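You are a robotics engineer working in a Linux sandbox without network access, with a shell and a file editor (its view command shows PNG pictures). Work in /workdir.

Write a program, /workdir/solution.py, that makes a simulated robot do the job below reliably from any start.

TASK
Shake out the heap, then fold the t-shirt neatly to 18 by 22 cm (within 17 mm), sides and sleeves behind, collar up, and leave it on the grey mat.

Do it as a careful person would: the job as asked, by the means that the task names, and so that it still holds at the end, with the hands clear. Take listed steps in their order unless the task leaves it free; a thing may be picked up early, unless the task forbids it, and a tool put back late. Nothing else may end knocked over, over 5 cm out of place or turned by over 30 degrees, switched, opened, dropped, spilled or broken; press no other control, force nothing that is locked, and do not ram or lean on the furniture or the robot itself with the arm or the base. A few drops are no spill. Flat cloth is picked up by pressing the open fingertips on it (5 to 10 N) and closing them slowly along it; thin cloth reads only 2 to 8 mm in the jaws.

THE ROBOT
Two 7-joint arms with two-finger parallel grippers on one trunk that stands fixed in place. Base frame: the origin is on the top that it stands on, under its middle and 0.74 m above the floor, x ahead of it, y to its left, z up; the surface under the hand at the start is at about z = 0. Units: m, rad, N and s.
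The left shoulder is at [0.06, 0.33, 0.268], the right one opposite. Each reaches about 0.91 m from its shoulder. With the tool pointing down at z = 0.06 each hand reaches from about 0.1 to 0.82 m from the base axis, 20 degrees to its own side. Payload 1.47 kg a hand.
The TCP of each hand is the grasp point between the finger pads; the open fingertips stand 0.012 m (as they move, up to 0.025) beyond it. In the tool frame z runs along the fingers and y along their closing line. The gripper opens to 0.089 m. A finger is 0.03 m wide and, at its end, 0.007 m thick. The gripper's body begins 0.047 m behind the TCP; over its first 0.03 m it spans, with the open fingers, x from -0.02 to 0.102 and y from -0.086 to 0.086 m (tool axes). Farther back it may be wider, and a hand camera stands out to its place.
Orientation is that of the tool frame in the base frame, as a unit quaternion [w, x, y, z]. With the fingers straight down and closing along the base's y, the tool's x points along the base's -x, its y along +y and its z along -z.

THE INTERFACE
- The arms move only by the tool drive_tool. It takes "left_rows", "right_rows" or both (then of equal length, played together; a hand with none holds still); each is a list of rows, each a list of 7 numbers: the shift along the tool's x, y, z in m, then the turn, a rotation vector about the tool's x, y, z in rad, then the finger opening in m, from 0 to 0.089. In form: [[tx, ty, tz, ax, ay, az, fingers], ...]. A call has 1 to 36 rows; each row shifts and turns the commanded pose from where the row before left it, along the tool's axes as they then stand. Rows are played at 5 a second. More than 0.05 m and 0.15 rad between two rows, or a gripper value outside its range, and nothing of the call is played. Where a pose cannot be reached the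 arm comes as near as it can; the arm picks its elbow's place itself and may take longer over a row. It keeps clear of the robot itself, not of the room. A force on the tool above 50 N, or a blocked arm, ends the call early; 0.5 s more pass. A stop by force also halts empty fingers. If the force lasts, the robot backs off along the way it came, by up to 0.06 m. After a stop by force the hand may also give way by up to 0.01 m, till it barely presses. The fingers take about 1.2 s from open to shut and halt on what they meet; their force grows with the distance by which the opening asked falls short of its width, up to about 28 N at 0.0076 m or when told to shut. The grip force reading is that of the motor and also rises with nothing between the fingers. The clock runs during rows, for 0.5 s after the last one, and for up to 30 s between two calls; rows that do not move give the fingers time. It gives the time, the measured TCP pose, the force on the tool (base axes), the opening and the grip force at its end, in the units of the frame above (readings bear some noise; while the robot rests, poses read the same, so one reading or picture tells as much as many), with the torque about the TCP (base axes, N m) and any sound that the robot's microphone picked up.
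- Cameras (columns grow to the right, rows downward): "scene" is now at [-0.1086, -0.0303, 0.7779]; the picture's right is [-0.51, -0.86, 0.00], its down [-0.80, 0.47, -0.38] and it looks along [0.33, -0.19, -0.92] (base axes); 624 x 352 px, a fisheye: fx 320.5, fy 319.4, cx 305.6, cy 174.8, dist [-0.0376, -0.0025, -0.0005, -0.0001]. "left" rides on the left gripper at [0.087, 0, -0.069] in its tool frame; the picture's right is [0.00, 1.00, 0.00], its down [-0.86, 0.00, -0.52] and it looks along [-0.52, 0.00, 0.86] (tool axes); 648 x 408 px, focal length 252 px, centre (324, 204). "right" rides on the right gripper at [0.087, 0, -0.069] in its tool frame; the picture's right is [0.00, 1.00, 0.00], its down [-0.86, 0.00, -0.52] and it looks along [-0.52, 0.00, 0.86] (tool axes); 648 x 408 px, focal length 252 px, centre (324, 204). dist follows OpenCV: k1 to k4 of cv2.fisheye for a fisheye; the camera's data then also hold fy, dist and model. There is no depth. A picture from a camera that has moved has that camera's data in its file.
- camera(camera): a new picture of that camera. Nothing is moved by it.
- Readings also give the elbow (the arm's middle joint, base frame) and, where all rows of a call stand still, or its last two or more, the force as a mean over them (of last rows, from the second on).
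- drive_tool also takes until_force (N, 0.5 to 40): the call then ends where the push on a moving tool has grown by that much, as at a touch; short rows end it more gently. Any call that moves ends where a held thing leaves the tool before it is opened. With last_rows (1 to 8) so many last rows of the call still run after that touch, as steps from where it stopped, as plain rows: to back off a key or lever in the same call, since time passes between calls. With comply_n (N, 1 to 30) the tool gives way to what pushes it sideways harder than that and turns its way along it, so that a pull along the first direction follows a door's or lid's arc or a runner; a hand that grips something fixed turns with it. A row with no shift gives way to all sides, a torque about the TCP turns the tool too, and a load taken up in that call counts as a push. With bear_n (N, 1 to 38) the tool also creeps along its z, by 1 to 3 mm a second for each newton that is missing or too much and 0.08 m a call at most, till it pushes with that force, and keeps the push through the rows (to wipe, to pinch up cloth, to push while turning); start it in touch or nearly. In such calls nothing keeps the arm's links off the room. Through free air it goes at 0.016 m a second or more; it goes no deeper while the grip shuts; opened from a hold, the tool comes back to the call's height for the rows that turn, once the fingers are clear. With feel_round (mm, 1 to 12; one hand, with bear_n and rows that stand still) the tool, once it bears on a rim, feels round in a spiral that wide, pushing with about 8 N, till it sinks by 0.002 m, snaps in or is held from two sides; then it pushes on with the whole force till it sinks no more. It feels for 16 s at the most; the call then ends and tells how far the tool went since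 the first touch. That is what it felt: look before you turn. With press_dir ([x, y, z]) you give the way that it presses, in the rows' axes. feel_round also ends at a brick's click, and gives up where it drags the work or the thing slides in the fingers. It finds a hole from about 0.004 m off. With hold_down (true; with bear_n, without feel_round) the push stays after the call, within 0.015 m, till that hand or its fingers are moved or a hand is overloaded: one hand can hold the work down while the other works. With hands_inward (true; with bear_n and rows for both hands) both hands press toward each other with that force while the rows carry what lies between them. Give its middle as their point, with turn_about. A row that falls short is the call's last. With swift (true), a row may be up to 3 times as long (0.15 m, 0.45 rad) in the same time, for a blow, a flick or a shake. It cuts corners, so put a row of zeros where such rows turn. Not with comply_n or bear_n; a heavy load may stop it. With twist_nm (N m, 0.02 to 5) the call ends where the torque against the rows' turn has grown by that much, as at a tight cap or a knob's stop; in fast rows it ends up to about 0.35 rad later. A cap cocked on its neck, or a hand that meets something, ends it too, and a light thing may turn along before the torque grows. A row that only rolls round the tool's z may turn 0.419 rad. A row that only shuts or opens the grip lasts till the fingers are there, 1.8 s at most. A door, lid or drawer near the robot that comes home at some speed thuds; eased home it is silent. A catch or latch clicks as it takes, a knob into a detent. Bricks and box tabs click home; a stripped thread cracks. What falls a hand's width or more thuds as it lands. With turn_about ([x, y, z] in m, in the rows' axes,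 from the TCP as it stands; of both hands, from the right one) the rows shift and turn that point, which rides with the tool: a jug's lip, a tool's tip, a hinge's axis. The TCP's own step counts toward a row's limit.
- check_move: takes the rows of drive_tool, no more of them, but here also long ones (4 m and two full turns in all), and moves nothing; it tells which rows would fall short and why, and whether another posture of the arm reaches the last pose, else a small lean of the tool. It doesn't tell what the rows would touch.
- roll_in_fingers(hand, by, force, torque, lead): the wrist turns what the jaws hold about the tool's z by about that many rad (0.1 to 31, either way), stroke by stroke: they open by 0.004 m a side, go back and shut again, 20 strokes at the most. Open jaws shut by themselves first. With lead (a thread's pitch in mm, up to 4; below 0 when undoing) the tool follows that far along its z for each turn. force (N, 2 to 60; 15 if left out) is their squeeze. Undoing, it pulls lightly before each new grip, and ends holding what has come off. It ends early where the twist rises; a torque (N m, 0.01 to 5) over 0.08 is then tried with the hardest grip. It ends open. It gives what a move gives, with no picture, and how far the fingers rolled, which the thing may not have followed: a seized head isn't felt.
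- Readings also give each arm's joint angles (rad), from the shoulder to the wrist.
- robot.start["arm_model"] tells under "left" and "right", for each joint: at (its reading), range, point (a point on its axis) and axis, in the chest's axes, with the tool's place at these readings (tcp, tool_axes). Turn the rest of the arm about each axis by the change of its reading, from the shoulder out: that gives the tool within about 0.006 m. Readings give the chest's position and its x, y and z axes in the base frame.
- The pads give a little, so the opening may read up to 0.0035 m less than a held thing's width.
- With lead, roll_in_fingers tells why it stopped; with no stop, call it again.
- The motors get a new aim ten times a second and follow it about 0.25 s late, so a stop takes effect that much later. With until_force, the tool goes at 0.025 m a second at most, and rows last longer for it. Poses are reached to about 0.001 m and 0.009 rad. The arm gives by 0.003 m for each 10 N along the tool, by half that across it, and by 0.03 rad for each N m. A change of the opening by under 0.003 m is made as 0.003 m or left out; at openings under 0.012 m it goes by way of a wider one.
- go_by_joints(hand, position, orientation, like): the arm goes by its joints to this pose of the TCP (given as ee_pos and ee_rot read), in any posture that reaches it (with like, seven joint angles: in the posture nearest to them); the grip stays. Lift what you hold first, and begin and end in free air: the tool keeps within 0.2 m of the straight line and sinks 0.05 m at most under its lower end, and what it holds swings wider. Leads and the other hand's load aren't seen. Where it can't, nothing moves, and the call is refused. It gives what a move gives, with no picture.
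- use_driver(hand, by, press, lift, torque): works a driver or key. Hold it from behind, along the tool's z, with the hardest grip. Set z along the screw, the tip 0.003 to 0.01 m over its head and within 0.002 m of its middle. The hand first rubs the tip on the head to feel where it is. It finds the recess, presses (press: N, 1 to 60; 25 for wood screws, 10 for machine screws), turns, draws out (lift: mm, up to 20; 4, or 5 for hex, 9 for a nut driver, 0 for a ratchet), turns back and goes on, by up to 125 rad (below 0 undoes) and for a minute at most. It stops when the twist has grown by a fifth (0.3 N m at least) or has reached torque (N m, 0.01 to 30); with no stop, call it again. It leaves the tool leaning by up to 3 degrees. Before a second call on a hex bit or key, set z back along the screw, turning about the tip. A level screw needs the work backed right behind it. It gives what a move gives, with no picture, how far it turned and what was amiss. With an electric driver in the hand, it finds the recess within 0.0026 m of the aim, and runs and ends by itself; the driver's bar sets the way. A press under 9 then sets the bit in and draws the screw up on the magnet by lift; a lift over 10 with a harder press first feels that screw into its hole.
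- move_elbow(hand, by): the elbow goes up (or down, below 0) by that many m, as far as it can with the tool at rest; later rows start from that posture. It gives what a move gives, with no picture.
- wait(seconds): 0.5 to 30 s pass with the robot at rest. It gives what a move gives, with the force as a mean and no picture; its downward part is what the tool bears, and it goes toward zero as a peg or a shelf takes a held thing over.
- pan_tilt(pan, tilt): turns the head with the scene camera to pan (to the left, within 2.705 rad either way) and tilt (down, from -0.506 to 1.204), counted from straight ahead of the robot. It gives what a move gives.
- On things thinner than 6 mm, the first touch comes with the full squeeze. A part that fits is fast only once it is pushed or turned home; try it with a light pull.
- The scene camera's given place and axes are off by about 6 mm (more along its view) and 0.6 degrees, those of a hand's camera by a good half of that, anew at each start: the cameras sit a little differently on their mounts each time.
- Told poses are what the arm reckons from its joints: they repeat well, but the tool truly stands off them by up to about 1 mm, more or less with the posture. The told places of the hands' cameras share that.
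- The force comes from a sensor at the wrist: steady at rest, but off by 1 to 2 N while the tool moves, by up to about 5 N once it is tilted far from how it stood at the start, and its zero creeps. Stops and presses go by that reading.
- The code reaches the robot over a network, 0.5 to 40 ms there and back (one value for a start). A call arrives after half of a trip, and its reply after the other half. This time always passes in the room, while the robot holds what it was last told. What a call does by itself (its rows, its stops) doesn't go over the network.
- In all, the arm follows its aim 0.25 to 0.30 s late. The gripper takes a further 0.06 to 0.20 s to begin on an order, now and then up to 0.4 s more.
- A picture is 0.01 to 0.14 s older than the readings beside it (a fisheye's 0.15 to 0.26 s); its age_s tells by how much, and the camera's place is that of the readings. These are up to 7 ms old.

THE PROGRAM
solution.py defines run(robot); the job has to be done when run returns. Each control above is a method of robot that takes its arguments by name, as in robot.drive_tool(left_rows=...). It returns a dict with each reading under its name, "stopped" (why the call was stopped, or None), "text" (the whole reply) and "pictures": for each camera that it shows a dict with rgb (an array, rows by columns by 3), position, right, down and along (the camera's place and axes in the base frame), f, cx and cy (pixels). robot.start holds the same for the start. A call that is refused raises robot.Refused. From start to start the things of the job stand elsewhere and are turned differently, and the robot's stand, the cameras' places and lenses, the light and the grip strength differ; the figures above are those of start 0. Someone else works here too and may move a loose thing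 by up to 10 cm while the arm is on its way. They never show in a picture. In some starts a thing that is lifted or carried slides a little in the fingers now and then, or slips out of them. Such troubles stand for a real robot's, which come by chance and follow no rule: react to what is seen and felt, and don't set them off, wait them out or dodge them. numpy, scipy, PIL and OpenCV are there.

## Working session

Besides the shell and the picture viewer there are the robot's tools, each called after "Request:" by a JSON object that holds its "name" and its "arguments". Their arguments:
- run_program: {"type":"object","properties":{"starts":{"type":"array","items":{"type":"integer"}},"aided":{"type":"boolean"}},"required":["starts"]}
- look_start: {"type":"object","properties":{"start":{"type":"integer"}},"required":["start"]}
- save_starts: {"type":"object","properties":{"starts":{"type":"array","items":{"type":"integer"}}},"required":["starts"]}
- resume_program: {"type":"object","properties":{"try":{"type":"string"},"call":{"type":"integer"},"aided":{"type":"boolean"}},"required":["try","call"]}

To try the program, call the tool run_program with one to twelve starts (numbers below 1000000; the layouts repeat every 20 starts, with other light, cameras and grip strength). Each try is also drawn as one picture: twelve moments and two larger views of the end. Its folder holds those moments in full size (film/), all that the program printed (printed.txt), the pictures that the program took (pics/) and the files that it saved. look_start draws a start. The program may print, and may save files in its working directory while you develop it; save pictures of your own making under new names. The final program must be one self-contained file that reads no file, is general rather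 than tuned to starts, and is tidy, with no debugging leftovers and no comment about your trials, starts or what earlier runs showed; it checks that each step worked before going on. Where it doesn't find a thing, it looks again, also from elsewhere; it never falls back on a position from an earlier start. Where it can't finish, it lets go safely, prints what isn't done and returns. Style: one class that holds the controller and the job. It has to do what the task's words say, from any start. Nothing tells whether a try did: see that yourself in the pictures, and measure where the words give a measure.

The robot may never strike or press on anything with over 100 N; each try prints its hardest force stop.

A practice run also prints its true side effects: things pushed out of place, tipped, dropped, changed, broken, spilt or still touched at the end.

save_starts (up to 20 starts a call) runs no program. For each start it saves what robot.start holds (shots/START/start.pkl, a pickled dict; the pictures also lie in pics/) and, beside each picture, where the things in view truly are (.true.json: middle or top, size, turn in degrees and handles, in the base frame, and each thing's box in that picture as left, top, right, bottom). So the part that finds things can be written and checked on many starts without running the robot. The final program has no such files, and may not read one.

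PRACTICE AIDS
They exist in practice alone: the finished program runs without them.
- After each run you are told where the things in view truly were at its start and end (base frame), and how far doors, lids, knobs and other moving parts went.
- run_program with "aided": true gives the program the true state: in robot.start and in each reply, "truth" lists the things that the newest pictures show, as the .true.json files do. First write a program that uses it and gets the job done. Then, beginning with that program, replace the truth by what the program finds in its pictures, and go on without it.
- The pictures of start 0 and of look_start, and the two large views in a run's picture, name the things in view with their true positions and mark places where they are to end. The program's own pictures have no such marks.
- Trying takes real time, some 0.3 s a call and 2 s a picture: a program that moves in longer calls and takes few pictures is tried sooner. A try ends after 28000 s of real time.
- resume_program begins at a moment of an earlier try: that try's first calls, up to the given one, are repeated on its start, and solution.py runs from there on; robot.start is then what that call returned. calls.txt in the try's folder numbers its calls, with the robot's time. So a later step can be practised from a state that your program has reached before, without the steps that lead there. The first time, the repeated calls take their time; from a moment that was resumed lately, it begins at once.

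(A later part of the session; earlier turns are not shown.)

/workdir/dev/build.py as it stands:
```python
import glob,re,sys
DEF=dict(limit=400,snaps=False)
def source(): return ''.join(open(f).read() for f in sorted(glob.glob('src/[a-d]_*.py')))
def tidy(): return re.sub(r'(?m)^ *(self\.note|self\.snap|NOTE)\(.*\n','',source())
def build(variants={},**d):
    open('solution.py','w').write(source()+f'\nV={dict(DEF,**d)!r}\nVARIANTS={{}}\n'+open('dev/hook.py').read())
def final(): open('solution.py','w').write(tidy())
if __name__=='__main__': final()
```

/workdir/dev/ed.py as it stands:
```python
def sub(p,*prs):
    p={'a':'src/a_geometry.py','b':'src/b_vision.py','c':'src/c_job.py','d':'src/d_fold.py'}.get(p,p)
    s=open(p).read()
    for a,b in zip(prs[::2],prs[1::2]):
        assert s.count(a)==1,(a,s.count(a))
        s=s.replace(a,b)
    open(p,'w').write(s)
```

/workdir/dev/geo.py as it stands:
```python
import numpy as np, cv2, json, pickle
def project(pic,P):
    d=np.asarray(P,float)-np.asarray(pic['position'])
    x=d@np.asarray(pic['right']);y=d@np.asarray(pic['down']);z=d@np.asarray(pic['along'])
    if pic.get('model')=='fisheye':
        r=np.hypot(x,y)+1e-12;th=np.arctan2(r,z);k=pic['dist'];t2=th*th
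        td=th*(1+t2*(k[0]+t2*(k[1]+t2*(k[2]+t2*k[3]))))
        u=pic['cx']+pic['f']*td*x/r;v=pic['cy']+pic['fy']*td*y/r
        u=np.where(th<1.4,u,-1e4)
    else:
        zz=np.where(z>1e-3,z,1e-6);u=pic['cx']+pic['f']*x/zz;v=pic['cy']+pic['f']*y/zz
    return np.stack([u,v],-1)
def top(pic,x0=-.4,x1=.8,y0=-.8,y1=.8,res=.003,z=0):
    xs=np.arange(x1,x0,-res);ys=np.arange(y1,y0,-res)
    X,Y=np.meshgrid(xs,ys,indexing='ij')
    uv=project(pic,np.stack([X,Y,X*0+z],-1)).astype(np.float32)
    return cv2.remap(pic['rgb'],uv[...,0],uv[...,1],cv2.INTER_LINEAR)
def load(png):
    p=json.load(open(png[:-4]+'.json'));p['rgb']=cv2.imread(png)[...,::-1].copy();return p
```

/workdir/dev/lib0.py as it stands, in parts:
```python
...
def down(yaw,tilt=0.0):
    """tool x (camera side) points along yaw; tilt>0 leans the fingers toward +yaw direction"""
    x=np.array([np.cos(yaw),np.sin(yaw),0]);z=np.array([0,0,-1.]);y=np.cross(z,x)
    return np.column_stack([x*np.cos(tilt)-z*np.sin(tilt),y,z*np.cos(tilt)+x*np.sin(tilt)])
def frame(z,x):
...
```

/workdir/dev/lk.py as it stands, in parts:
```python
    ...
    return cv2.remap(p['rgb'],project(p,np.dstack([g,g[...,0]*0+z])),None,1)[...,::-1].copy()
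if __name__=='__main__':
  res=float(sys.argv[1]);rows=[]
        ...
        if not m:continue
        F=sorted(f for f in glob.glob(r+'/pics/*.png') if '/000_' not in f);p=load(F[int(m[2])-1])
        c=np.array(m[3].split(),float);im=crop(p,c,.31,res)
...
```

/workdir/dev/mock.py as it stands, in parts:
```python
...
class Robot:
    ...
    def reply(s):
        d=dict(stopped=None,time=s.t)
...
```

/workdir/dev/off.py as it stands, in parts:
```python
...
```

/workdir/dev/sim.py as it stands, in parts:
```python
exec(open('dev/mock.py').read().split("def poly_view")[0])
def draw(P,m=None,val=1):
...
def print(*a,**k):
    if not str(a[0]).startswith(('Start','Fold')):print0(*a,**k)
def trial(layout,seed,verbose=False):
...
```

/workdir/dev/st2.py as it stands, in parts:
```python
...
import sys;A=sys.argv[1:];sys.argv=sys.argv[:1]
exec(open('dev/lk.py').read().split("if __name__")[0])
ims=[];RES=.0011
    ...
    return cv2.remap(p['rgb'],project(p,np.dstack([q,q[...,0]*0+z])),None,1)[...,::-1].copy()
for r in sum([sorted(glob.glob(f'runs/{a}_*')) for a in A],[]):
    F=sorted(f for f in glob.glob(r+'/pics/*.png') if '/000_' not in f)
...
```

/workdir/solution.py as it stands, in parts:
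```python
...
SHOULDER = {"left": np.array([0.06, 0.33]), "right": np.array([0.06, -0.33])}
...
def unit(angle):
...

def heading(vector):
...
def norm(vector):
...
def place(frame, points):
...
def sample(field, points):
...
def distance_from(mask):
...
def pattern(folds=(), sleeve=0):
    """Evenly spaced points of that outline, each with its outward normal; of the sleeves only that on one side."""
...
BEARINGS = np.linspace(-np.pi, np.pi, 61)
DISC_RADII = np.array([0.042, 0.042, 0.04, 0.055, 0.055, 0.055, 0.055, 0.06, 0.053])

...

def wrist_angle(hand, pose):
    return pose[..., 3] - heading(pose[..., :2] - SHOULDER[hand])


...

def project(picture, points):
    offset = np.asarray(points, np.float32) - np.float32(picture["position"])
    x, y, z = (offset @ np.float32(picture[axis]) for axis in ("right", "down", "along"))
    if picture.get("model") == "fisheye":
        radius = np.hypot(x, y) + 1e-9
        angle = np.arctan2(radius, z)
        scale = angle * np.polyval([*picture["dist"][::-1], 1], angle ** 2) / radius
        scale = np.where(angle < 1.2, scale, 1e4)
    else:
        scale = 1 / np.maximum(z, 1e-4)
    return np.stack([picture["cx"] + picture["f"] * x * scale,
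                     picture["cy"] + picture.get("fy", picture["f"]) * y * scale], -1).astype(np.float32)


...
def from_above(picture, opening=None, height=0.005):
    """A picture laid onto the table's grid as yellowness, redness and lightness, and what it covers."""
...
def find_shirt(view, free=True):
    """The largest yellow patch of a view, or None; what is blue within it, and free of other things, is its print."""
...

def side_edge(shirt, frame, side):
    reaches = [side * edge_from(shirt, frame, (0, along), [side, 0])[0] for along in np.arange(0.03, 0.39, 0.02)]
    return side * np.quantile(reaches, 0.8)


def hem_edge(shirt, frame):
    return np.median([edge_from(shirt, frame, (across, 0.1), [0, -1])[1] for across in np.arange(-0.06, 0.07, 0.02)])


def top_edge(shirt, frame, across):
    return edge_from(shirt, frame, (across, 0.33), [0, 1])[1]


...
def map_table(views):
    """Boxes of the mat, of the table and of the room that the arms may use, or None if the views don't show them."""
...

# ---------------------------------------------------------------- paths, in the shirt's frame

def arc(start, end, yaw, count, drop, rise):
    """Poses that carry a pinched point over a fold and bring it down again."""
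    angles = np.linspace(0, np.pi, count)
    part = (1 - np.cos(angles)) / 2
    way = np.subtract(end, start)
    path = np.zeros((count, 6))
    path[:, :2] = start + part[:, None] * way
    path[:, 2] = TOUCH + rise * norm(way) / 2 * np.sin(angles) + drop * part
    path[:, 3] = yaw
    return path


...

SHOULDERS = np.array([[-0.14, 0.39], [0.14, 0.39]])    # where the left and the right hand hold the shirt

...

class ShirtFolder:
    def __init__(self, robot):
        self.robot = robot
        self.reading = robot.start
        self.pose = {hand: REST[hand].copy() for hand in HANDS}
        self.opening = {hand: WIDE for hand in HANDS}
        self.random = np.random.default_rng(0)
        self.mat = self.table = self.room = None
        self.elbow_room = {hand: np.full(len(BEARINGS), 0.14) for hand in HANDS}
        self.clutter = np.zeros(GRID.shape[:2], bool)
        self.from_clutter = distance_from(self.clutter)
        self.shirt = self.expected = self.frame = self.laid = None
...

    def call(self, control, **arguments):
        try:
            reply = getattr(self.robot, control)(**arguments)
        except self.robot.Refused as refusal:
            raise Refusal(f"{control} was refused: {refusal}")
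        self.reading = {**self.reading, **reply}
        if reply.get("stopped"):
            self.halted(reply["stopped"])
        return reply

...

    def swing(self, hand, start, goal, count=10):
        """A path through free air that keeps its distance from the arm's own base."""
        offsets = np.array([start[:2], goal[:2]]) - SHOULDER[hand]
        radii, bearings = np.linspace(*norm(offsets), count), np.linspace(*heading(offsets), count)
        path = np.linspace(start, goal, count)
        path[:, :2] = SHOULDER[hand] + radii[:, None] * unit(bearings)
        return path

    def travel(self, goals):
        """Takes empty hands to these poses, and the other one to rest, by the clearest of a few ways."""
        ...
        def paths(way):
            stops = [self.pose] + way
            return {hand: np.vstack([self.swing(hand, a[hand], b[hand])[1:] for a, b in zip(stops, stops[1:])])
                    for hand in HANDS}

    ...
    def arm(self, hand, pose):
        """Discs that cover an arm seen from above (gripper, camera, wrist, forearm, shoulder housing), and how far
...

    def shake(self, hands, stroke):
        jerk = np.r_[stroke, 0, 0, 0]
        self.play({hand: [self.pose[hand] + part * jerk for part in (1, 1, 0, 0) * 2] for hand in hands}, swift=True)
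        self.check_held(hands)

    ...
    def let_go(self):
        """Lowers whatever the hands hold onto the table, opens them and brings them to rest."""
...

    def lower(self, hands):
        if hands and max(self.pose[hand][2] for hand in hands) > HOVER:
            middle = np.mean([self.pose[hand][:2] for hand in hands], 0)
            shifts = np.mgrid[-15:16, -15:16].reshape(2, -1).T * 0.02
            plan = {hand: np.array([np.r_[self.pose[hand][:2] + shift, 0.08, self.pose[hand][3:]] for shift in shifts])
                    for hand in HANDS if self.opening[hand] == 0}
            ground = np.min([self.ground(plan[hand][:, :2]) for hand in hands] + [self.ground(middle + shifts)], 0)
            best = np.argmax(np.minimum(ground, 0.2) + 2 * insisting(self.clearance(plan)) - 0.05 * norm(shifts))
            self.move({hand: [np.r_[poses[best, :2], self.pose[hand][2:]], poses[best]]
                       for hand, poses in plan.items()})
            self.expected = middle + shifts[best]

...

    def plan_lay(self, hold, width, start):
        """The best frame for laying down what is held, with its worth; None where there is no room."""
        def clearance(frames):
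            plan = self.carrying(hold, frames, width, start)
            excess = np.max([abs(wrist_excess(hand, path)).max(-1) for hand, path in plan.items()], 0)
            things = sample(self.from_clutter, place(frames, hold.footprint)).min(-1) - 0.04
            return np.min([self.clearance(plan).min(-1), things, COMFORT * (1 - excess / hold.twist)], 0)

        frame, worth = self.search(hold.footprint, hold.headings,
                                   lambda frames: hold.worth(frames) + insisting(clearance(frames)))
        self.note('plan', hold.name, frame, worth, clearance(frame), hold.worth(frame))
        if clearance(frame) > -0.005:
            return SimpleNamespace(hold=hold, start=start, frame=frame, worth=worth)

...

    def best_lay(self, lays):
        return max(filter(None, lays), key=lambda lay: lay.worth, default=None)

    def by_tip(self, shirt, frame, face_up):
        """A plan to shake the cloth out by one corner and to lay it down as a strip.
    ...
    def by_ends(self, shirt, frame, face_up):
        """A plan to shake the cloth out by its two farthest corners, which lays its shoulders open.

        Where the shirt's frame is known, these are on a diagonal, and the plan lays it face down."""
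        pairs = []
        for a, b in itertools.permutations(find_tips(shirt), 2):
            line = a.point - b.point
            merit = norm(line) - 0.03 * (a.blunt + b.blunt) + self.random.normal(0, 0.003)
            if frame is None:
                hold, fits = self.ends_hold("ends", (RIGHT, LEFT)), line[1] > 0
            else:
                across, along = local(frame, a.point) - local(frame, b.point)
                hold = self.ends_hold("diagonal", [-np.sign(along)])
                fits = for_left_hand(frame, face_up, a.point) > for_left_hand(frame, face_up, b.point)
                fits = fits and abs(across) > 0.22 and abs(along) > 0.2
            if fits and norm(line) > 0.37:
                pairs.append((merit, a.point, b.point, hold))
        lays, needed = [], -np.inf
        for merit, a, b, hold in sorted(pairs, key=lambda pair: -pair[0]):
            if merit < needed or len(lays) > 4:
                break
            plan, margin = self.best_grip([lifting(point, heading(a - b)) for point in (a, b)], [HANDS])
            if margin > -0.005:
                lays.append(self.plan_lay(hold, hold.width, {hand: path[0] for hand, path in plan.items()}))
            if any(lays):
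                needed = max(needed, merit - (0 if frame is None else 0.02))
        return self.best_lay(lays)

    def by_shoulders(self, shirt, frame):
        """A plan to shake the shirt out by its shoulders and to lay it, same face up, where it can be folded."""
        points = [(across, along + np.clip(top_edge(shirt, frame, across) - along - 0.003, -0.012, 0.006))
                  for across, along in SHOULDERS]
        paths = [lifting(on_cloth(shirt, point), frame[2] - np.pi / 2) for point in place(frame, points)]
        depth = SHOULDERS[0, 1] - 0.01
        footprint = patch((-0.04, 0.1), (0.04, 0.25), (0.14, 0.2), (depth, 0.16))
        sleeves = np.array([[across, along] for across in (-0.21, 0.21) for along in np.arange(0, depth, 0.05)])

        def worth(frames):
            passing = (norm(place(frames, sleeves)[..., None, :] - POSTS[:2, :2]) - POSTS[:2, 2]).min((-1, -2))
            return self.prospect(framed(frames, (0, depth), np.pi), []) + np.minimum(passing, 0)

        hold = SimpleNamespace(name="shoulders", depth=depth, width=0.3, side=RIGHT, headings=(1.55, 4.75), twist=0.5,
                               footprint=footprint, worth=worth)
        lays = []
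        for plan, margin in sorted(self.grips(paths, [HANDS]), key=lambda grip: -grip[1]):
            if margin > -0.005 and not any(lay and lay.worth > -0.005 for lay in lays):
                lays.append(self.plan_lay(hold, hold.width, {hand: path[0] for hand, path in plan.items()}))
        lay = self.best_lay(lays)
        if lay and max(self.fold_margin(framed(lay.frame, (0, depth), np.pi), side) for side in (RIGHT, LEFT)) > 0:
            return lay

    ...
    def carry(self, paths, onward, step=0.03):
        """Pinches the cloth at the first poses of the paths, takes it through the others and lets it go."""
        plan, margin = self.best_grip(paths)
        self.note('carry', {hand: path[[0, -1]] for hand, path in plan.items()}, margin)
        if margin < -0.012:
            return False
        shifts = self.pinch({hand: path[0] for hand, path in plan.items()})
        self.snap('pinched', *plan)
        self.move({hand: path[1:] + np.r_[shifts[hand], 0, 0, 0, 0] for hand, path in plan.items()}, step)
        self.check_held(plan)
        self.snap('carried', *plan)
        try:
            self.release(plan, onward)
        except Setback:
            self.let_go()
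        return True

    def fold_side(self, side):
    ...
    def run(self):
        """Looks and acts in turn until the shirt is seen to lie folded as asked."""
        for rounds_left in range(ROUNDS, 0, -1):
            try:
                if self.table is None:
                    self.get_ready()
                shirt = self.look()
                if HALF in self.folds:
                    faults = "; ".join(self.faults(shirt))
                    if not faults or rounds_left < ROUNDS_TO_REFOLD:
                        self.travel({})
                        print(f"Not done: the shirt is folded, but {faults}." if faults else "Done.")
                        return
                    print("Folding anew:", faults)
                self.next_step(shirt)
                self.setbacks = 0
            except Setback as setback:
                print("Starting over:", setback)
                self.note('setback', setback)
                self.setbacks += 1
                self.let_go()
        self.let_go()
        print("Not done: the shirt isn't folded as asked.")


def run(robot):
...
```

View /workdir/pics/s.png

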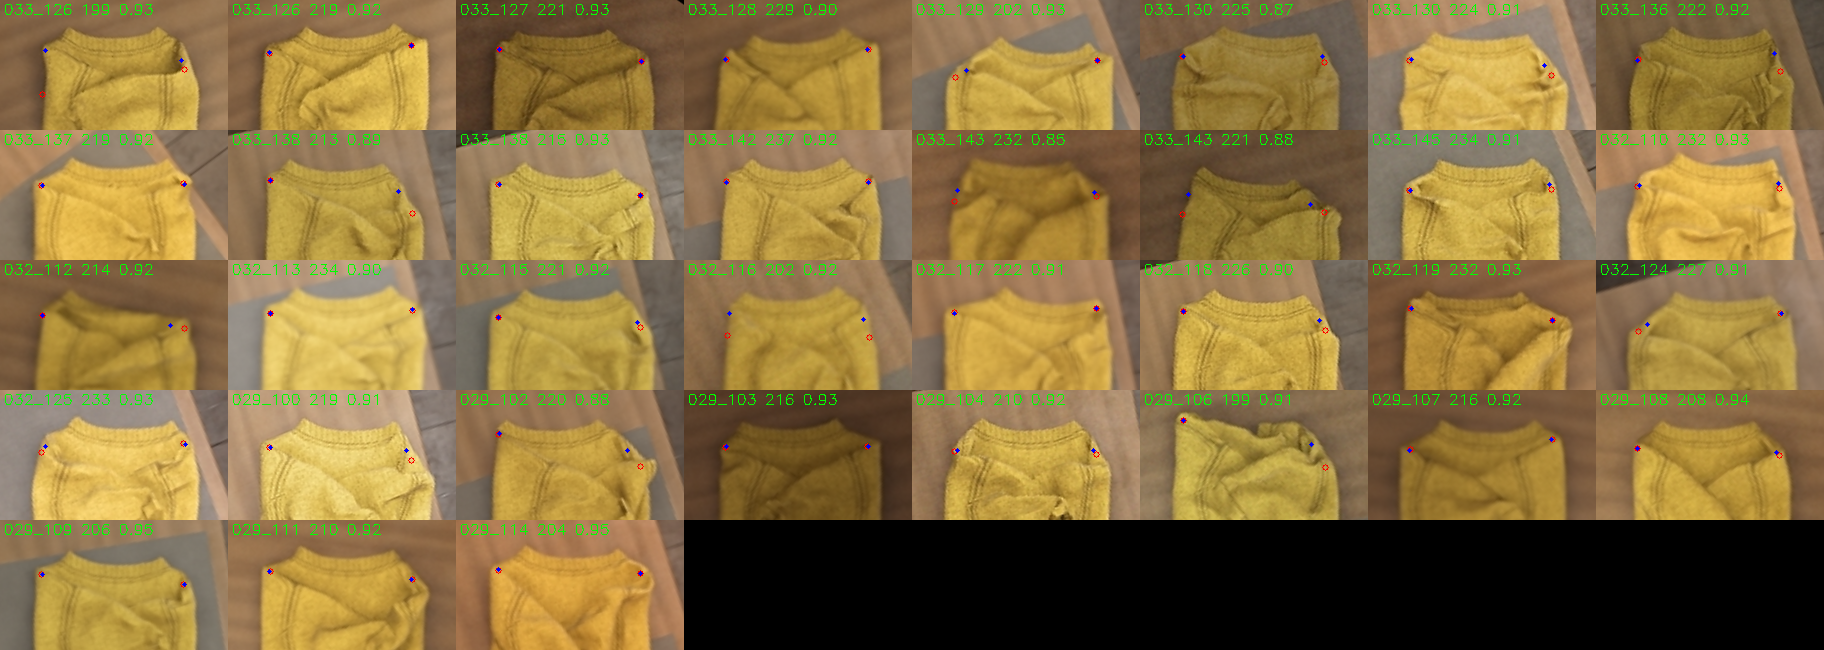

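```bash
cd /workdir; python3 dev/build.py; sed -n 1,135p solution.py; python3 - <<'EOF'
import ast,re
s=open('solution.py').read();t=ast.parse(s)
names=[n.name for n in ast.walk(t) if isinstance(n,(ast.FunctionDef,ast.ClassDef))]+[x.id for n in t.body if isinstance(n,ast.Assign) for g in n.targets for x in ast.walk(g) if isinstance(x,ast.Name)]
print('unused',[n for n in names if len(re.findall(r'\b'+n+r'\b',s))<2])
for f in ast.walk(t):
    if isinstance(f,ast.FunctionDef):
        st={x.id for x in ast.walk(f) if isinstance(x,ast.Name) and isinstance(x.ctx,ast.Store)}|{a.arg for a in f.args.args}
        ld={x.id for x in ast.walk(f) if isinstance(x,ast.Name) and isinstance(x.ctx,ast.Load)}
        if st-ld-{'_'}:print(f.name,st-ld)
print('nodoc',[f.name for f in ast.walk(t) if isinstance(f,(ast.FunctionDef,ast.ClassDef)) and not ast.get_docstring(f)])
print(len(s.split('\n')),max(map(len,s.split('\n'))))
EOF
```

```text
"""Shake out a heaped t-shirt, fold it to a neat rectangle and leave it on the grey mat.

A pose of a hand is [x, y, z, yaw, lean_x, lean_y]: yaw is the heading of the hand's camera side and
lean the direction and angle by which the fingers point away from straight down.  A frame is
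[x, y, heading]; a frame of the shirt has its origin in the middle of the hem and heads to the collar.
"""
import contextlib
import itertools
from types import SimpleNamespace

import cv2
import numpy as np
from scipy import ndimage, optimize
from scipy.spatial.transform import Rotation

# The robot.
HANDS = ("left", "right")
SHOULDER = {"left": np.array([0.06, 0.33]), "right": np.array([0.06, -0.33])}
MIRROR = {"left": 1, "right": -1}
SHOULDER_HEIGHT, UPPER_ARM, FOREARM, ELBOW_RADIUS = 0.268, 0.298, 0.351, 0.125
POSTS = np.array([[0.06, 0.33, 0.07], [0.06, -0.33, 0.07], [0.0, 0.0, 0.06], [0.045, 0.0, 0.035]])
REST = {"left": np.array([0.47, 0.35, 0.3, 0, 0, 0]), "right": np.array([0.47, -0.35, 0.3, 0, 0, 0])}
MIDDLE = np.array([0.38, 0.02])    # where both hands work best
PLAIN_POSTURE = [0.0, 0.0, 0.0, 1.4, 0.0, 1.4, 0.0]
WRIST_RANGE = 2.75
WIDE, SPAN, AJAR = 0.089, 0.035, 0.018    # finger openings for looking, pinching and letting go
TOUCH, HOVER = 0.028, 0.12    # tool heights with shut fingertips on the top, and above the cloth
PRESS = 6    # newtons on the cloth while the fingers close
COMFORT = 0.04    # a clearance beyond which more is no better
ROUNDS, ROUNDS_TO_REFOLD = 60, 12    # how often to look and act at most, and how many of these a new folding needs

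# The shirt: the size asked for, and half of its outline from the hem to the collar, open and folded in.
WIDTH, LENGTH, TOLERANCE = 0.18, 0.22, 0.017
HALF_COLLAR = [[0.062, 0.421], [0.052, 0.437], [0.04, 0.425], [0, 0.422]]
HALF_OPEN = np.array([[0, 0], [0.158, 0], [0.158, 0.125], [0.158, 0.255], [0.2, 0.245], [0.246, 0.324],
                      [0.137, 0.394], *HALF_COLLAR])
HALF_FOLDED = np.array([[0, 0], *([WIDTH / 2, along] for along in (0, 0.135, 0.27, 0.41)), *HALF_COLLAR])
CREASE = 0.195    # from the hem to the last fold; the collar's half is the longer one and covers the other
RIM = 0.004    # by this much the rounded folds make the folded shirt look larger than it is
RIGHT, LEFT, HALF = FOLDS = (1, -1, 0)    # the two side folds, by the sign of their side, and the last fold

# The grid on which the table is seen from above.
CELL, GRID_CORNER = 0.002, np.array([-0.4, -1.0])
GRID = np.stack(np.mgrid[0:700, 0:1000], -1) * CELL + GRID_CORNER


def unit(angle):
    return np.stack([np.cos(angle), np.sin(angle)], -1)


def heading(vector):
    return np.arctan2(vector[..., 1], vector[..., 0])


def norm(vector):
    return np.sqrt((vector * vector).sum(-1))


def wrap(angle):
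    return (angle + np.pi) % (2 * np.pi) - np.pi


def turned(frame, vectors):
    """Vectors (across, along) of one or many frames, in base axes."""
    along = unit(np.asarray(frame)[..., 2, None])
    vectors = np.asarray(vectors, float)
    return vectors[..., :1] * along[..., ::-1] * [1, -1] + vectors[..., 1:] * along


def place(frame, points):
    return np.asarray(frame)[..., None, :2] + turned(frame, points)


def local(frame, points):
    """Points of the base frame as (across, along) of a frame."""
    return (points - frame[:2]) @ unit(np.array([frame[2] - np.pi / 2, frame[2]])).T


def place_poses(frame, poses):
    """Hand poses given in one or many frames, in the base frame."""
    poses = np.asarray(poses, float)
    yaw = poses[:, 3] + np.asarray(frame)[..., 2, None] - np.pi / 2
    return np.concatenate([place(frame, poses[:, :2]), np.stack([poses[:, 2] + 0 * yaw, yaw], -1),
                           turned(frame, poses[:, 4:])], -1)


def inside(box, points):
    """How far points lie inside a box (frame, low corner, high corner); below zero outside."""
    at = local(box.frame, points)
    return np.minimum(at - box.low, box.high - at).min(-1)


def sample(field, points):
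    cells = np.moveaxis((np.asarray(points) - GRID_CORNER) / CELL, -1, 0)
    return ndimage.map_coordinates(field, cells.reshape(2, -1), order=1, mode="nearest").reshape(cells.shape[1:])


def distance_from(mask):
    return np.minimum(cv2.distanceTransform((~mask).astype(np.uint8), cv2.DIST_L2, 5) * CELL, 1.0)


def patch(*rows):
    """Points (across, along) spread over a patch that is given as rows of along and half of its width there."""
    alongs, widths = np.transpose(rows)
    return np.array([[part * np.interp(along, alongs, widths), along]
                     for along in np.linspace(alongs[0], alongs[-1], 7) for part in np.linspace(-1, 1, 7)])


def outline(folds=()):
    """The corners of the shirt's outline after these side folds."""
    right, left = (HALF_FOLDED if side in folds else HALF_OPEN for side in (RIGHT, LEFT))
    return np.vstack([right, left[-2:0:-1] * [-1, 1]])


def pattern(folds=(), sleeve=0):
    """Evenly spaced points of that outline, each with its outward normal; of the sleeves only that on one side."""
    corners, rows = outline(folds), []
    for a, b in zip(corners, np.roll(corners, -1, 0)):
        count = round(norm(b - a) / 0.005)
        rows += [[*(a + (b - a) * (i + 0.5) / count), *unit(heading(b - a) - np.pi / 2)] for i in range(count)]
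    rows = np.array(rows)
    return rows[(abs(rows[:, 0]) < 0.1) | (abs(rows[:, 1] - 0.303) > 0.076) | (sleeve * rows[:, 0] > 0)]


YOKE = pattern()[pattern()[:, 1] > 0.3]
YOKES_WITH_SLEEVE = [rows[(rows[:, 1] > 0.27) & (side * rows[:, 0] > -0.13)]
                     for side in (RIGHT, LEFT) for rows in [pattern((), side)]]
HEM = pattern()[pattern()[:, 1] < 0.17]
PACKAGE = np.array([[side * WIDTH / 2, CREASE - back] for side, back in ((-1, LENGTH), (1, LENGTH), (1, 0), (-1, 0))])


# ---------------------------------------------------------------- the arms

def arm_shape(radius, height, lean):
    """For a tool at that distance from its shoulder: how far the wrist is from the shoulder and
unused ['__init__']
swing {'self'}
carrying {'self'}
best_lay {'self'}
nodoc ['unit', 'heading', 'norm', 'wrap', 'place', 'sample', 'distance_from', 'leaning', 'wrist_angle', 'project', 'opened', 'filled', 'side_edge', 'hem_edge', 'top_edge', 'ShirtFolder', 'run', 'changed', '__init__', 'call', 'position', 'rotation', 'orientation', 'view', 'go', 'best_grip', 'grip_margin', 'holds', 'check_held', 'shake', 'lower', 'best_lay', 'paths', 'poses', 'clearance', 'worth', 'worth', 'worth']
1254 120
```

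```bash
cd /workdir; python3 - <<'EOF'
import sys;sys.path.insert(0,'dev')
from ed import sub
sub('a','''A pose of a hand is''','''The shirt is lifted, shaken and laid down, by a corner, then by its two farthest ends, then by its shoulders,
until it lies flat and face down.  Both sides are folded onto its back and the shoulders onto the hem, which
brings the front and the collar on top.  After every step the shirt is looked at, and its state decides the next.

A pose of a hand is''','''POSTS = np.array(''','''# The parts of the robot that stand on the table, as x, y and radius.
POSTS = np.array(''','''ROUNDS, ROUNDS_TO_REFOLD = 60, 12    # how often to look and act at most, and how many of these a new folding needs
''','''
# When to give up.
ROUNDS, ROUNDS_TO_REFOLD = 60, 12    # how often to look and act at most, and how many of these a new folding needs
MOST_SETBACKS = 10    # in a row
''','''def place(frame, points):
''','''def place(frame, points):
    """Points (across, along) of one or many frames, in the base frame."""
''','''def sample(field, points):
''','''def sample(field, points):
    """The values of a field on the grid at these points."""
''','''def distance_from(mask):
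''','''def distance_from(mask):
    """For each cell of the grid, how far it is from a mask."""
''','''YOKE = pattern()''','''# The parts by which a half open shirt is known, and the corners of the folded one.
YOKE = pattern()''','''def wrist_angle(hand, pose):
''','''def wrist_angle(hand, pose):
    """The yaw of a pose, counted from the direction of its arm."""
''','''DISC_RADII = ''','''# The sizes of the discs that cover an arm: two for the gripper, the camera, five for the forearm, the shoulder.
DISC_RADII = ''')
sub('b','''def project(picture, points):
''','''def project(picture, points):
    """The pixels at which a camera sees these points."""
''','''def side_edge(shirt, frame, side):
''','''def side_edge(shirt, frame, side):
    """How far across a side of the shirt lies."""
''','''def hem_edge(shirt, frame):
''','''def hem_edge(shirt, frame):
    """How far along the hem lies."""
''','''def top_edge(shirt, frame, across):
''','''def top_edge(shirt, frame, across):
    """How far along the edge of the shoulders or the collar lies."""
''')
sub('c','''class ShirtFolder:
''','''class ShirtFolder:
    """The controller of both arms, and the job."""

''','''    def call(self, control, **arguments):
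''','''    def call(self, control, **arguments):
        """Calls a control and keeps its readings; a refusal or a stop is a setback."""
''','''    def shake(self, hands, stroke):
''','''    def shake(self, hands, stroke):
        """Jerks the hands to and fro twice."""
''','''    def lower(self, hands):
''','''    def lower(self, hands):
        """Brings cloth that these hands hold aloft down onto a free place of the table."""
''','''    def best_lay(self, lays):
        return max(filter(None, lays), key=lambda lay: lay.worth, default=None)

''','','''        return self.best_lay(lays)''','''        return best_lay(lays)''','lay = self.best_lay(lays)','lay = best_lay(lays)',
'''SHOULDERS = np.array''','''def best_lay(lays):
    return max(filter(None, lays), key=lambda lay: lay.worth, default=None)


SHOULDERS = np.array''','''    def swing(self, hand, start, goal, count=10):
        """A path through free air that keeps its distance from the arm's own base."""
        offsets = np.array([start[:2], goal[:2]]) - SHOULDER[hand]
        radii, bearings = np.linspace(*norm(offsets), count), np.linspace(*heading(offsets), count)
        path = np.linspace(start, goal, count)
        path[:, :2] = SHOULDER[hand] + radii[:, None] * unit(bearings)
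        return path

''','','self.swing(hand','swing(hand','''def arc(start''','''def swing(hand, start, goal, count=10):
    """A path through free air that keeps its distance from the arm's own base."""
    offsets = np.array([start[:2], goal[:2]]) - SHOULDER[hand]
    radii, bearings = np.linspace(*norm(offsets), count), np.linspace(*heading(offsets), count)
    path = np.linspace(start, goal, count)
    path[:, :2] = SHOULDER[hand] + radii[:, None] * unit(bearings)
    return path


def arc(start''',"paths, in the shirt's frame","paths and plans",
'''    def plan_lay(self, hold, width, start):
        """The best frame for laying down what is held, with its worth; None where there is no room."""
''','''    def plan_lay(self, hold, width, start):
        """The best frame for laying down what is held, with its worth; None where there is no room.

        A hold tells how deep and wide the cloth hangs, the footprint and the headings at which it may be laid,
        how far the wrists may fall short of their turn, and what a frame is worth for the steps to come."""
''')
sub('d','''                self.let_go()
        self.let_go()
''','''                if self.setbacks == MOST_SETBACKS:
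                    break
                self.let_go()
        self.let_go()
''','''print("Starting over:", setback)''','''print("Setback:", setback)''')
sub('dev/sim.py',"('Start','Fold')","('Setb','Fold','Done')")
EOF
python3 dev/build.py; awk 'length>120{print FNR": "length}' solution.py; grep -n "V\[\|note(\|NOTE\|snap" solution.py; python3 dev/sim.py 14,4 2 & python3 dev/sim.py 1,11 2; wait
# run the tidy file itself on the saved start pictures, and through let_go before any map exists
python3 - <<'EOF'
import sys;sys.path.insert(0,'dev')
import importlib.util,glob,numpy as np
sp=importlib.util.spec_from_file_location('s','solution.py');m=importlib.util.module_from_spec(sp);sp.loader.exec_module(m)
from geo import load
for r in ['033_start126','033_start134','033_start145']:
    F=sorted(f for f in glob.glob(f'runs/{r}/pics/*scene.png') if '/000_' not in f)[:3]
    b=m.map_table([m.from_above(load(f),None,0.) for f in F]);print(r,[np.round(np.r_[x.low,x.high],3) for x in b])
    print([l for l in open(f'runs/{r}/log.txt') if ' map ' in l][0][:520])
EOF
```

```text
1 2 190s/8s aligns 0 travel 0.042 ti31 en2U ti31 en0 sh-9 side1 side-1 half
14 2 161s/15s aligns 10 travel 0.027 ti-145 en-14 sh44 side1 drag(11,0,-20) side-1 half
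11 2 189s/8s aligns 0 travel 0.032 ti31 en0U ti31 en-3 sh14 side1 side-1 half
4 2 160s/13s aligns 7 travel 0.016 ti-138 en-10 sh52 side1 drag(11,0,-17) side-1 half
033_start126 [array([-0.362, -0.26 ,  0.51 ,  0.294]), array([-0.598, -0.28 ,  0.752,  0.588]), array([-0.598, -0.78 ,  1.252,  0.588])]
t18.1 r29 p4 map namespace(frame=array([0.18, 0.  , 0.  ]), low=array([-0.362, -0.26 ]), high=array([0.51 , 0.294])) namespace(frame=array([0.18, 0.  , 0.  ]), low=array([-0.598, -0.28 ]), high=array([0.752, 0.588])) namespace(frame=array([0.18, 0.  , 0.  ]), low=array([-0.598, -0.78 ]), high=array([1.252, 0.588])) [ 0.329 -0.622]

033_start134 [array([-0.31 , -0.568,  0.24 ,  0.292]), array([-0.582, -0.804,  0.258,  0.53 ]), array([-0.582, -0.804,  0.758,  1.03 ])]
t17.8 r31 p4 map namespace(frame=array([0.18 , 0.   , 0.785]), low=array([-0.31 , -0.568]), high=array([0.24 , 0.292])) namespace(frame=array([0.18 , 0.   , 0.785]), low=array([-0.582, -0.804]), high=array([0.258, 0.53 ])) namespace(frame=array([0.18 , 0.   , 0.785]), low=array([-0.582, -0.804]), high=array([0.758, 1.03 ])) [0.308 0.354]

033_start145 [array([-0.296, -0.386,  0.26 ,  0.496]), array([-0.58 , -0.618,  0.276,  0.738]), array([-0.58 , -0.618,  0.776,  1.238])]
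t17.5 r25 p4 map namespace(frame=array([0.18 , 0.   , 0.785]), low=array([-0.296, -0.386]), high=array([0.26 , 0.496])) namespace(frame=array([0.18 , 0.   , 0.785]), low=array([-0.58 , -0.618]), high=array([0.276, 0.738])) namespace(frame=array([0.18 , 0.   , 0.785]), low=array([-0.58 , -0.618]), high=array([0.776, 1.238])) [0.495 0.545]
```

```bash
cd /workdir; python3 - <<'EOF'
import sys;sys.path.insert(0,'dev')
from ed import sub
sub('c','''        self.mat = self.table = self.room = None
''','''        self.mat = self.table = None
        self.room = SimpleNamespace(frame=np.zeros(3), low=np.full(2, -2.0), high=np.full(2, 2.0))
''')
EOF
python3 dev/build.py; cp -r src dev/src_v6; python3 - <<'EOF'
# the tidy file on a blind mock robot: it has to give up cleanly
import sys;sys.path.insert(0,'dev')
exec(open('dev/mock.py').read().split("def poly_view")[0])
import importlib.util
sp=importlib.util.spec_from_file_location('s','solution.py');m=importlib.util.module_from_spec(sp);sp.loader.exec_module(m)
P=load(sorted(glob.glob('runs/033_start126/pics/*scene.png'))[1]);P['rgb']=P['rgb']*0+90
Robot.camera=lambda s,camera:dict(s.reply(),pictures={camera:P})
import warnings;warnings.simplefilter('error')
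m.run(Robot())
EOF
python3 dev/sim.py 2 0
```

```text
Setback: the mat and the table's edges aren't seen
Setback: the mat and the table's edges aren't seen
Setback: the mat and the table's edges aren't seen
Setback: the mat and the table's edges aren't seen
Setback: the mat and the table's edges aren't seen
Setback: the mat and the table's edges aren't seen
Setback: the mat and the table's edges aren't seen
Setback: the mat and the table's edges aren't seen
Setback: the mat and the table's edges aren't seen
Setback: the mat and the table's edges aren't seen
Not done: the shirt isn't folded as asked.
2 0 164s/15s aligns 12 travel -0.009 ti-142 en-14 sh38 side1 side-1 drag(8,4,-16) half
```

Request:
{"name": "run_program", "arguments": {"starts": [151,152,153,154,155,156,157,158,159,160,161,162]}}

```text
start 151: the program ran to its end; ended at 766 s after 345 calls; force stops 0; side effects: none; picture: runs/034_start151/film.png
truly, at the start (base frame, m): grey mat top [0.195, 0.12, 0.0], turned -90.0 degrees; yellow t-shirt middle [0.312, -0.377, 0.032], its own corners (two of the hem, then the upper outer ends) [[0.32, -0.298, 0.001], [0.315, -0.371, 0.001], [0.205, -0.407, 0.001], [0.396, -0.336, 0.001]], the middle of its top edge [0.273, -0.455, 0.005], 21% lying open
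truly, at the end (base frame, m): grey mat top [0.195, 0.12, 0.0], turned -90.0 degrees; yellow t-shirt middle [0.299, 0.042, 0.013], its own corners (two of the hem, then the upper outer ends) [[0.224, 0.009, 0.008], [0.226, 0.059, 0.012], [0.264, -0.005, 0.009], [0.281, 0.084, 0.021]], the middle of its top edge [0.18, 0.021, 0.009], 28% lying open; tea towel middle [0.296, 0.533, 0.017], its own corners [[0.334, 0.661, 0.001], [0.306, 0.568, 0.001], [0.186, 0.441, 0.001], [0.399, 0.477, 0.001]], 30% lying open
Done.

start 152: the program ran to its end; ended at 614 s after 283 calls; force stops 0; side effects: none; picture: runs/034_start152/film.png
truly, at the start (base frame, m): grey mat top [0.195, 0.12, 0.0], turned -90.0 degrees; yellow t-shirt middle [0.339, -0.37, 0.032], its own corners (two of the hem, then the upper outer ends) [[0.337, -0.291, 0.001], [0.342, -0.364, 0.001], [0.237, -0.414, 0.001], [0.418, -0.319, 0.001]], the middle of its top edge [0.311, -0.453, 0.005], 20% lying open
truly, at the end (base frame, m): grey mat top [0.195, 0.12, 0.0], turned -90.0 degrees; yellow t-shirt middle [0.298, -0.023, 0.013], its own corners (two of the hem, then the upper outer ends) [[0.216, -0.033, 0.01], [0.223, 0.014, 0.008], [0.27, -0.072, 0.008], [0.27, -0.023, 0.017]], the middle of its top edge [0.187, -0.003, 0.004], 26% lying open; tea towel middle [0.295, 0.533, 0.017], its own corners [[0.334, 0.661, 0.001], [0.306, 0.568, 0.001], [0.186, 0.441, 0.001], [0.399, 0.477, 0.001]], 30% lying open
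Done.

start 153: the program ran to its end; ended at 302 s after 143 calls; force stops 0; side effects: none; picture: runs/034_start153/film.png
truly, at the start (base frame, m): grey mat top [0.131, 0.053, 0.0], turned 45.0 degrees; yellow t-shirt middle [0.404, 0.534, 0.032], its own corners (two of the hem, then the upper outer ends) [[0.373, 0.461, 0.001], [0.399, 0.53, 0.001], [0.515, 0.531, 0.001], [0.312, 0.521, 0.001]], the middle of its top edge [0.465, 0.597, 0.005], 20% lying open
truly, at the end (base frame, m): grey mat top [0.131, 0.053, 0.0], turned 45.0 degrees; yellow t-shirt middle [0.267, 0.037, 0.012], its own corners (two of the hem, then the upper outer ends) [[0.227, -0.009, 0.008], [0.199, 0.022, 0.009], [0.266, -0.026, 0.014], [0.198, 0.048, 0.014]], the middle of its top edge [0.196, 0.017, 0.025], 26% lying open
Done.

start 154: the program ran to its end; ended at 260 s after 126 calls; force stops 0; side effects: none; picture: runs/034_start154/film.png
truly, at the start (base frame, m): grey mat top [0.06, -0.088, 0.0], turned 45.0 degrees; yellow t-shirt middle [0.303, 0.33, 0.032], its own corners (two of the hem, then the upper outer ends) [[0.28, 0.254, 0.001], [0.299, 0.324, 0.001], [0.414, 0.339, 0.001], [0.212, 0.306, 0.001]], the middle of its top edge [0.356, 0.399, 0.005], 20% lying open
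truly, at the end (base frame, m): grey mat top [0.06, -0.088, 0.0], turned 45.0 degrees; yellow t-shirt middle [0.274, 0.008, 0.013], its own corners (two of the hem, then the upper outer ends) [[0.217, -0.042, 0.009], [0.195, -0.012, 0.008], [0.289, -0.043, 0.017], [0.229, 0.03, 0.013]], the middle of its top edge [0.176, -0.04, 0.002], 26% lying open
Done.

start 155: the program ran to its end; ended at 567 s after 271 calls; force stops 0; side effects: pressed on wallx- with the arm or base; picture: runs/034_start155/film.png
truly, at the start (base frame, m): grey mat top [0.131, 0.053, 0.0], turned 45.0 degrees; yellow t-shirt middle [0.416, 0.545, 0.032], its own corners (two of the hem, then the upper outer ends) [[0.353, 0.496, 0.001], [0.409, 0.543, 0.001], [0.511, 0.487, 0.001], [0.329, 0.578, 0.001]], the middle of its top edge [0.499, 0.57, 0.005], 20% lying open
truly, at the end (base frame, m): grey mat top [0.131, 0.053, 0.0], turned 45.0 degrees; yellow t-shirt middle [0.275, 0.024, 0.012], its own corners (two of the hem, then the upper outer ends) [[0.217, -0.056, 0.008], [0.198, 0.009, 0.008], [0.241, -0.022, 0.005], [0.231, 0.041, 0.014]], the middle of its top edge [0.194, -0.062, 0.002], 28% lying open
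Setback: stopped in row 1 (left hand): the arm was blocked (forearm on something outside); the commanded pose is now the measured one
Done.

start 156: the program ran to its end; ended at 571 s after 286 calls; force stops 0; side effects: none; picture: runs/034_start156/film.png
truly, at the start (base frame, m): grey mat top [0.06, -0.088, 0.0], turned 45.0 degrees; yellow t-shirt middle [0.359, 0.391, 0.032], its own corners (two of the hem, then the upper outer ends) [[0.304, 0.333, 0.001], [0.353, 0.388, 0.001], [0.462, 0.349, 0.001], [0.268, 0.411, 0.001]], the middle of its top edge [0.438, 0.429, 0.005], 21% lying open
truly, at the end (base frame, m): grey mat top [0.06, -0.088, 0.0], turned 45.0 degrees; yellow t-shirt middle [0.256, 0.053, 0.012], its own corners (two of the hem, then the upper outer ends) [[0.199, 0.003, 0.011], [0.177, 0.047, 0.008], [0.256, -0.005, 0.009], [0.202, 0.081, 0.015]], the middle of its top edge [0.15, 0.004, 0.002], 28% lying open
Setback: stopped in row 4 (right hand): the held thing left the tool; the commanded pose is now the measured one
Done.

start 157: the program ran to its end; ended at 1080 s after 515 calls; force stops 0; side effects: none; picture: runs/034_start157/film.png
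truly, at the start (base frame, m): grey mat top [0.131, -0.018, 0.0], turned 45.0 degrees; yellow t-shirt middle [0.39, 0.45, 0.032], its own corners (two of the hem, then the upper outer ends) [[0.331, 0.397, 0.001], [0.384, 0.448, 0.001], [0.49, 0.4, 0.001], [0.301, 0.477, 0.001]], the middle of its top edge [0.472, 0.482, 0.005], 20% lying open
truly, at the end (base frame, m): grey mat top [0.131, -0.018, 0.0], turned 45.0 degrees; yellow t-shirt middle [0.267, 0.014, 0.014], its own corners (two of the hem, then the upper outer ends) [[0.202, -0.048, 0.01], [0.175, 0.002, 0.011], [0.267, 0.027, 0.013], [0.247, 0.044, 0.026]], the middle of its top edge [0.167, -0.045, 0.002], 28% lying open
Folding anew: its front isn't up
Setback: the left hand holds no cloth
Done.

start 158: the program ran to its end; ended at 405 s after 189 calls; force stops 0; side effects: none; picture: runs/034_start158/film.png
truly, at the start (base frame, m): grey mat top [-0.011, -0.088, 0.0], turned 45.0 degrees; yellow t-shirt middle [0.335, 0.353, 0.032], its own corners (two of the hem, then the upper outer ends) [[0.275, 0.3, 0.001], [0.328, 0.351, 0.001], [0.434, 0.302, 0.001], [0.245, 0.38, 0.001]], the middle of its top edge [0.416, 0.384, 0.005], 20% lying open
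truly, at the end (base frame, m): grey mat top [-0.011, -0.088, 0.0], turned 45.0 degrees; yellow t-shirt middle [0.265, 0.069, 0.013], its own corners (two of the hem, then the upper outer ends) [[0.193, 0.011, 0.011], [0.178, 0.054, 0.015], [0.276, 0.005, 0.009], [0.234, 0.1, 0.016]], the middle of its top edge [0.161, 0.017, 0.006], 26% lying open
Setback: stopped in row 3 (left hand): the held thing left the tool; the commanded pose is now the measured one
Done.

start 159: the program ran to its end; ended at 328 s after 156 calls; force stops 0; side effects: none; picture: runs/034_start159/film.png
truly, at the start (base frame, m): grey mat top [0.195, 0.02, 0.0], turned -90.0 degrees; yellow t-shirt middle [0.349, -0.516, 0.032], its own corners (two of the hem, then the upper outer ends) [[0.365, -0.438, 0.001], [0.353, -0.51, 0.001], [0.239, -0.535, 0.001], [0.437, -0.484, 0.001]], the middle of its top edge [0.303, -0.59, 0.005], 21% lying open
truly, at the end (base frame, m): grey mat top [0.195, 0.02, 0.0], turned -90.0 degrees; yellow t-shirt middle [0.308, -0.042, 0.013], its own corners (two of the hem, then the upper outer ends) [[0.232, -0.037, 0.009], [0.245, 0.006, 0.012], [0.292, -0.077, 0.031], [0.289, 0.013, 0.009]], the middle of its top edge [0.194, -0.004, 0.007], 28% lying open; tea towel middle [0.296, 0.433, 0.017], its own corners [[0.334, 0.561, 0.001], [0.306, 0.468, 0.001], [0.186, 0.341, 0.001], [0.399, 0.377, 0.001]], 30% lying open
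Done.

start 160: the program ran to its end; ended at 496 s after 239 calls; force stops 0; side effects: none; picture: runs/034_start160/film.png
truly, at the start (base frame, m): yellow t-shirt middle [0.405, 0.359, 0.032], its own corners (two of the hem, then the upper outer ends) [[0.363, 0.291, 0.001], [0.399, 0.355, 0.001], [0.514, 0.34, 0.001], [0.311, 0.359, 0.001]], the middle of its top edge [0.473, 0.413, 0.005], 20% lying open
truly, at the end (base frame, m): yellow t-shirt middle [0.251, 0.082, 0.012], its own corners (two of the hem, then the upper outer ends) [[0.19, 0.028, 0.01], [0.163, 0.069, 0.009], [0.245, 0.034, 0.01], [0.206, 0.113, 0.013]], the middle of its top edge [0.155, 0.025, 0.002], 27% lying open
Setback: stopped in row 4 (left hand): the held thing left the tool; the commanded pose is now the measured one
Done.

start 161: the program ran to its end; ended at 1126 s after 505 calls; force stops 0; side effects: none; picture: runs/034_start161/film.png
truly, at the start (base frame, m): grey mat top [0.195, 0.02, 0.0], turned -90.0 degrees; yellow t-shirt middle [0.336, -0.485, 0.032], its own corners (two of the hem, then the upper outer ends) [[0.345, -0.406, 0.001], [0.339, -0.479, 0.001], [0.228, -0.513, 0.001], [0.421, -0.446, 0.001]], the middle of its top edge [0.296, -0.562, 0.005], 20% lying open
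truly, at the end (base frame, m): grey mat top [0.195, 0.02, 0.0], turned -90.0 degrees; yellow t-shirt middle [0.297, -0.002, 0.013], its own corners (two of the hem, then the upper outer ends) [[0.212, -0.026, 0.008], [0.217, 0.042, 0.009], [0.269, -0.032, 0.009], [0.277, 0.06, 0.013]], the middle of its top edge [0.185, 0.003, 0.002], 27% lying open; tea towel middle [0.295, 0.433, 0.017], its own corners [[0.334, 0.561, 0.001], [0.306, 0.468, 0.001], [0.186, 0.341, 0.001], [0.399, 0.377, 0.001]], 30% lying open
Folding anew: it measures 20.1 by 20.8 cm
Done.

start 162: the program ran to its end; ended at 281 s after 147 calls; force stops 0; side effects: none; picture: runs/034_start162/film.png
truly, at the start (base frame, m): grey mat top [0.131, -0.018, 0.0], turned 45.0 degrees; yellow t-shirt middle [0.364, 0.407, 0.032], its own corners (two of the hem, then the upper outer ends) [[0.307, 0.352, 0.001], [0.357, 0.404, 0.001], [0.465, 0.36, 0.001], [0.273, 0.431, 0.001]], the middle of its top edge [0.444, 0.441, 0.005], 21% lying open
truly, at the end (base frame, m): grey mat top [0.131, -0.018, 0.0], turned 45.0 degrees; yellow t-shirt middle [0.263, 0.044, 0.013], its own corners (two of the hem, then the upper outer ends) [[0.202, -0.012, 0.009], [0.18, 0.036, 0.008], [0.248, 0.006, 0.009], [0.21, 0.083, 0.013]], the middle of its top edge [0.166, -0.016, 0.003], 27% lying open
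Done.
```

```bash
cd /workdir; cp solution.py dev/solution_034.py; cat > dev/fin2.py <<'EOF'
# fin2.py RUN : last hand picture of each try, measured
import sys;A=sys.argv[1:];sys.argv=sys.argv[:1]
exec(open('dev/lk.py').read().split("if __name__")[0])
ims=[]
for r in sum([sorted(glob.glob(f'runs/{a}_*')) for a in A],[]):
    F=sorted(f for f in glob.glob(r+'/pics/*.png') if '/000_' not in f);p=load(F[-1]);v=from_above(p,.089,.017);s=find_shirt(v)
    (cx,cy),wh,an=cv2.minAreaRect(np.float32(s.edge));w,l=sorted(wh);h=np.radians(an)+(np.pi/2 if wh[0]<wh[1] else 0)
    if (s.print.mean(0)-[cx,cy])@unit(h)>0:h+=np.pi
    fr=np.array([cx,cy,h]);print(r[5:],F[-1][-13:],'%.3f %.3f fill %.3f print %d'%(w,l,s.area/w/l,len(s.print)))
    g=np.stack(np.meshgrid(np.arange(-.125,.125,.0008),np.arange(.14,-.14,-.0008)),-1);q=place(fr,g)
    im=cv2.remap(p['rgb'],project(p,np.dstack([q,q[...,0]*0+.017])),None,1)[...,::-1].copy();cv2.putText(im,r[5:]+' %.0fx%.0f'%(1e3*w,1e3*l),(3,14),0,.5,(0,255,0),1);ims.append(im)
while len(ims)%6:ims.append(ims[0]*0)
cv2.imwrite('pics/s.png',np.vstack([np.hstack(ims[j:j+6]) for j in range(0,len(ims),6)]))
EOF
python3 dev/fin2.py 034; cat runs/034_start155/printed.txt; grep -n -i "block\|stop" runs/034_start155/calls.txt | head; ls runs/034_start155/pics | tr '\n' ' '
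```

```text
034_start151 389_right.png 0.183 0.230 fill 0.920 print 957
034_start152 /322_left.png 0.173 0.217 fill 0.919 print 878
034_start153 /170_left.png 0.184 0.222 fill 0.899 print 928
034_start154 150_right.png 0.173 0.220 fill 0.924 print 878
034_start155 /308_left.png 0.191 0.220 fill 0.925 print 888
034_start156 321_right.png 0.182 0.227 fill 0.926 print 916
034_start157 565_right.png 0.192 0.226 fill 0.929 print 730
034_start158 220_right.png 0.180 0.224 fill 0.908 print 826
034_start159 /186_left.png 0.181 0.231 fill 0.926 print 948
034_start160 276_right.png 0.190 0.225 fill 0.890 print 929
034_start161 557_right.png 0.182 0.219 fill 0.927 print 883
034_start162 175_right.png 0.185 0.228 fill 0.907 print 874
Setback: stopped in row 1 (left hand): the arm was blocked (forearm on something outside); the commanded pose is now the measured one
Done.
000_left.json 000_left.png 000_right.json 000_right.png 000_scene.json 000_scene.png 005_scene.json 005_scene.png 007_scene.json 007_scene.png 009_scene.json 009_scene.png 011_right.json 011_right.png 014_left.json 014_left.png 016_left.json 016_left.png 031_right.json 031_right.png 035_left.json 035_left.png 036_right.json 036_right.png 056_right.json 056_right.png 060_left.json 060_left.png 075_right.json 075_right.png 077_left.json 077_left.png 078_right.json 078_right.png 095_right.json 095_right.png 098_left.json 098_left.png 099_right.json 099_right.png 125_right.json 125_right.png 128_left.json 128_left.png 129_right.json 129_right.png 155_right.json 155_right.png 158_left.json 158_left.png 159_right.json 159_right.png 184_right.json 184_right.png 186_left.json 186_left.png 187_right.json 187_right.png 199_right.json 199_right.png 201_left.json 201_left.png 202_right.json 202_right.png 218_right.json 218_right.png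 221_left.json 221_left.png 222_right.json 222_right.png 249_right.json 249_right.png 252_left.json 252_left.png 253_right.json 253_right.png 261_right.json 261_right.png 263_right.json 263_right.png 264_left.json 264_left.png 272_right.json 272_right.png 274_left.json 274_left.png 275_right.json 275_right.png 283_right.json 283_right.png 285_right.json 285_right.png 286_left.json 286_left.png 293_right.json 293_right.png 296_right.json 296_right.png 297_left.json 297_left.png 308_left.json 308_left.png 
```

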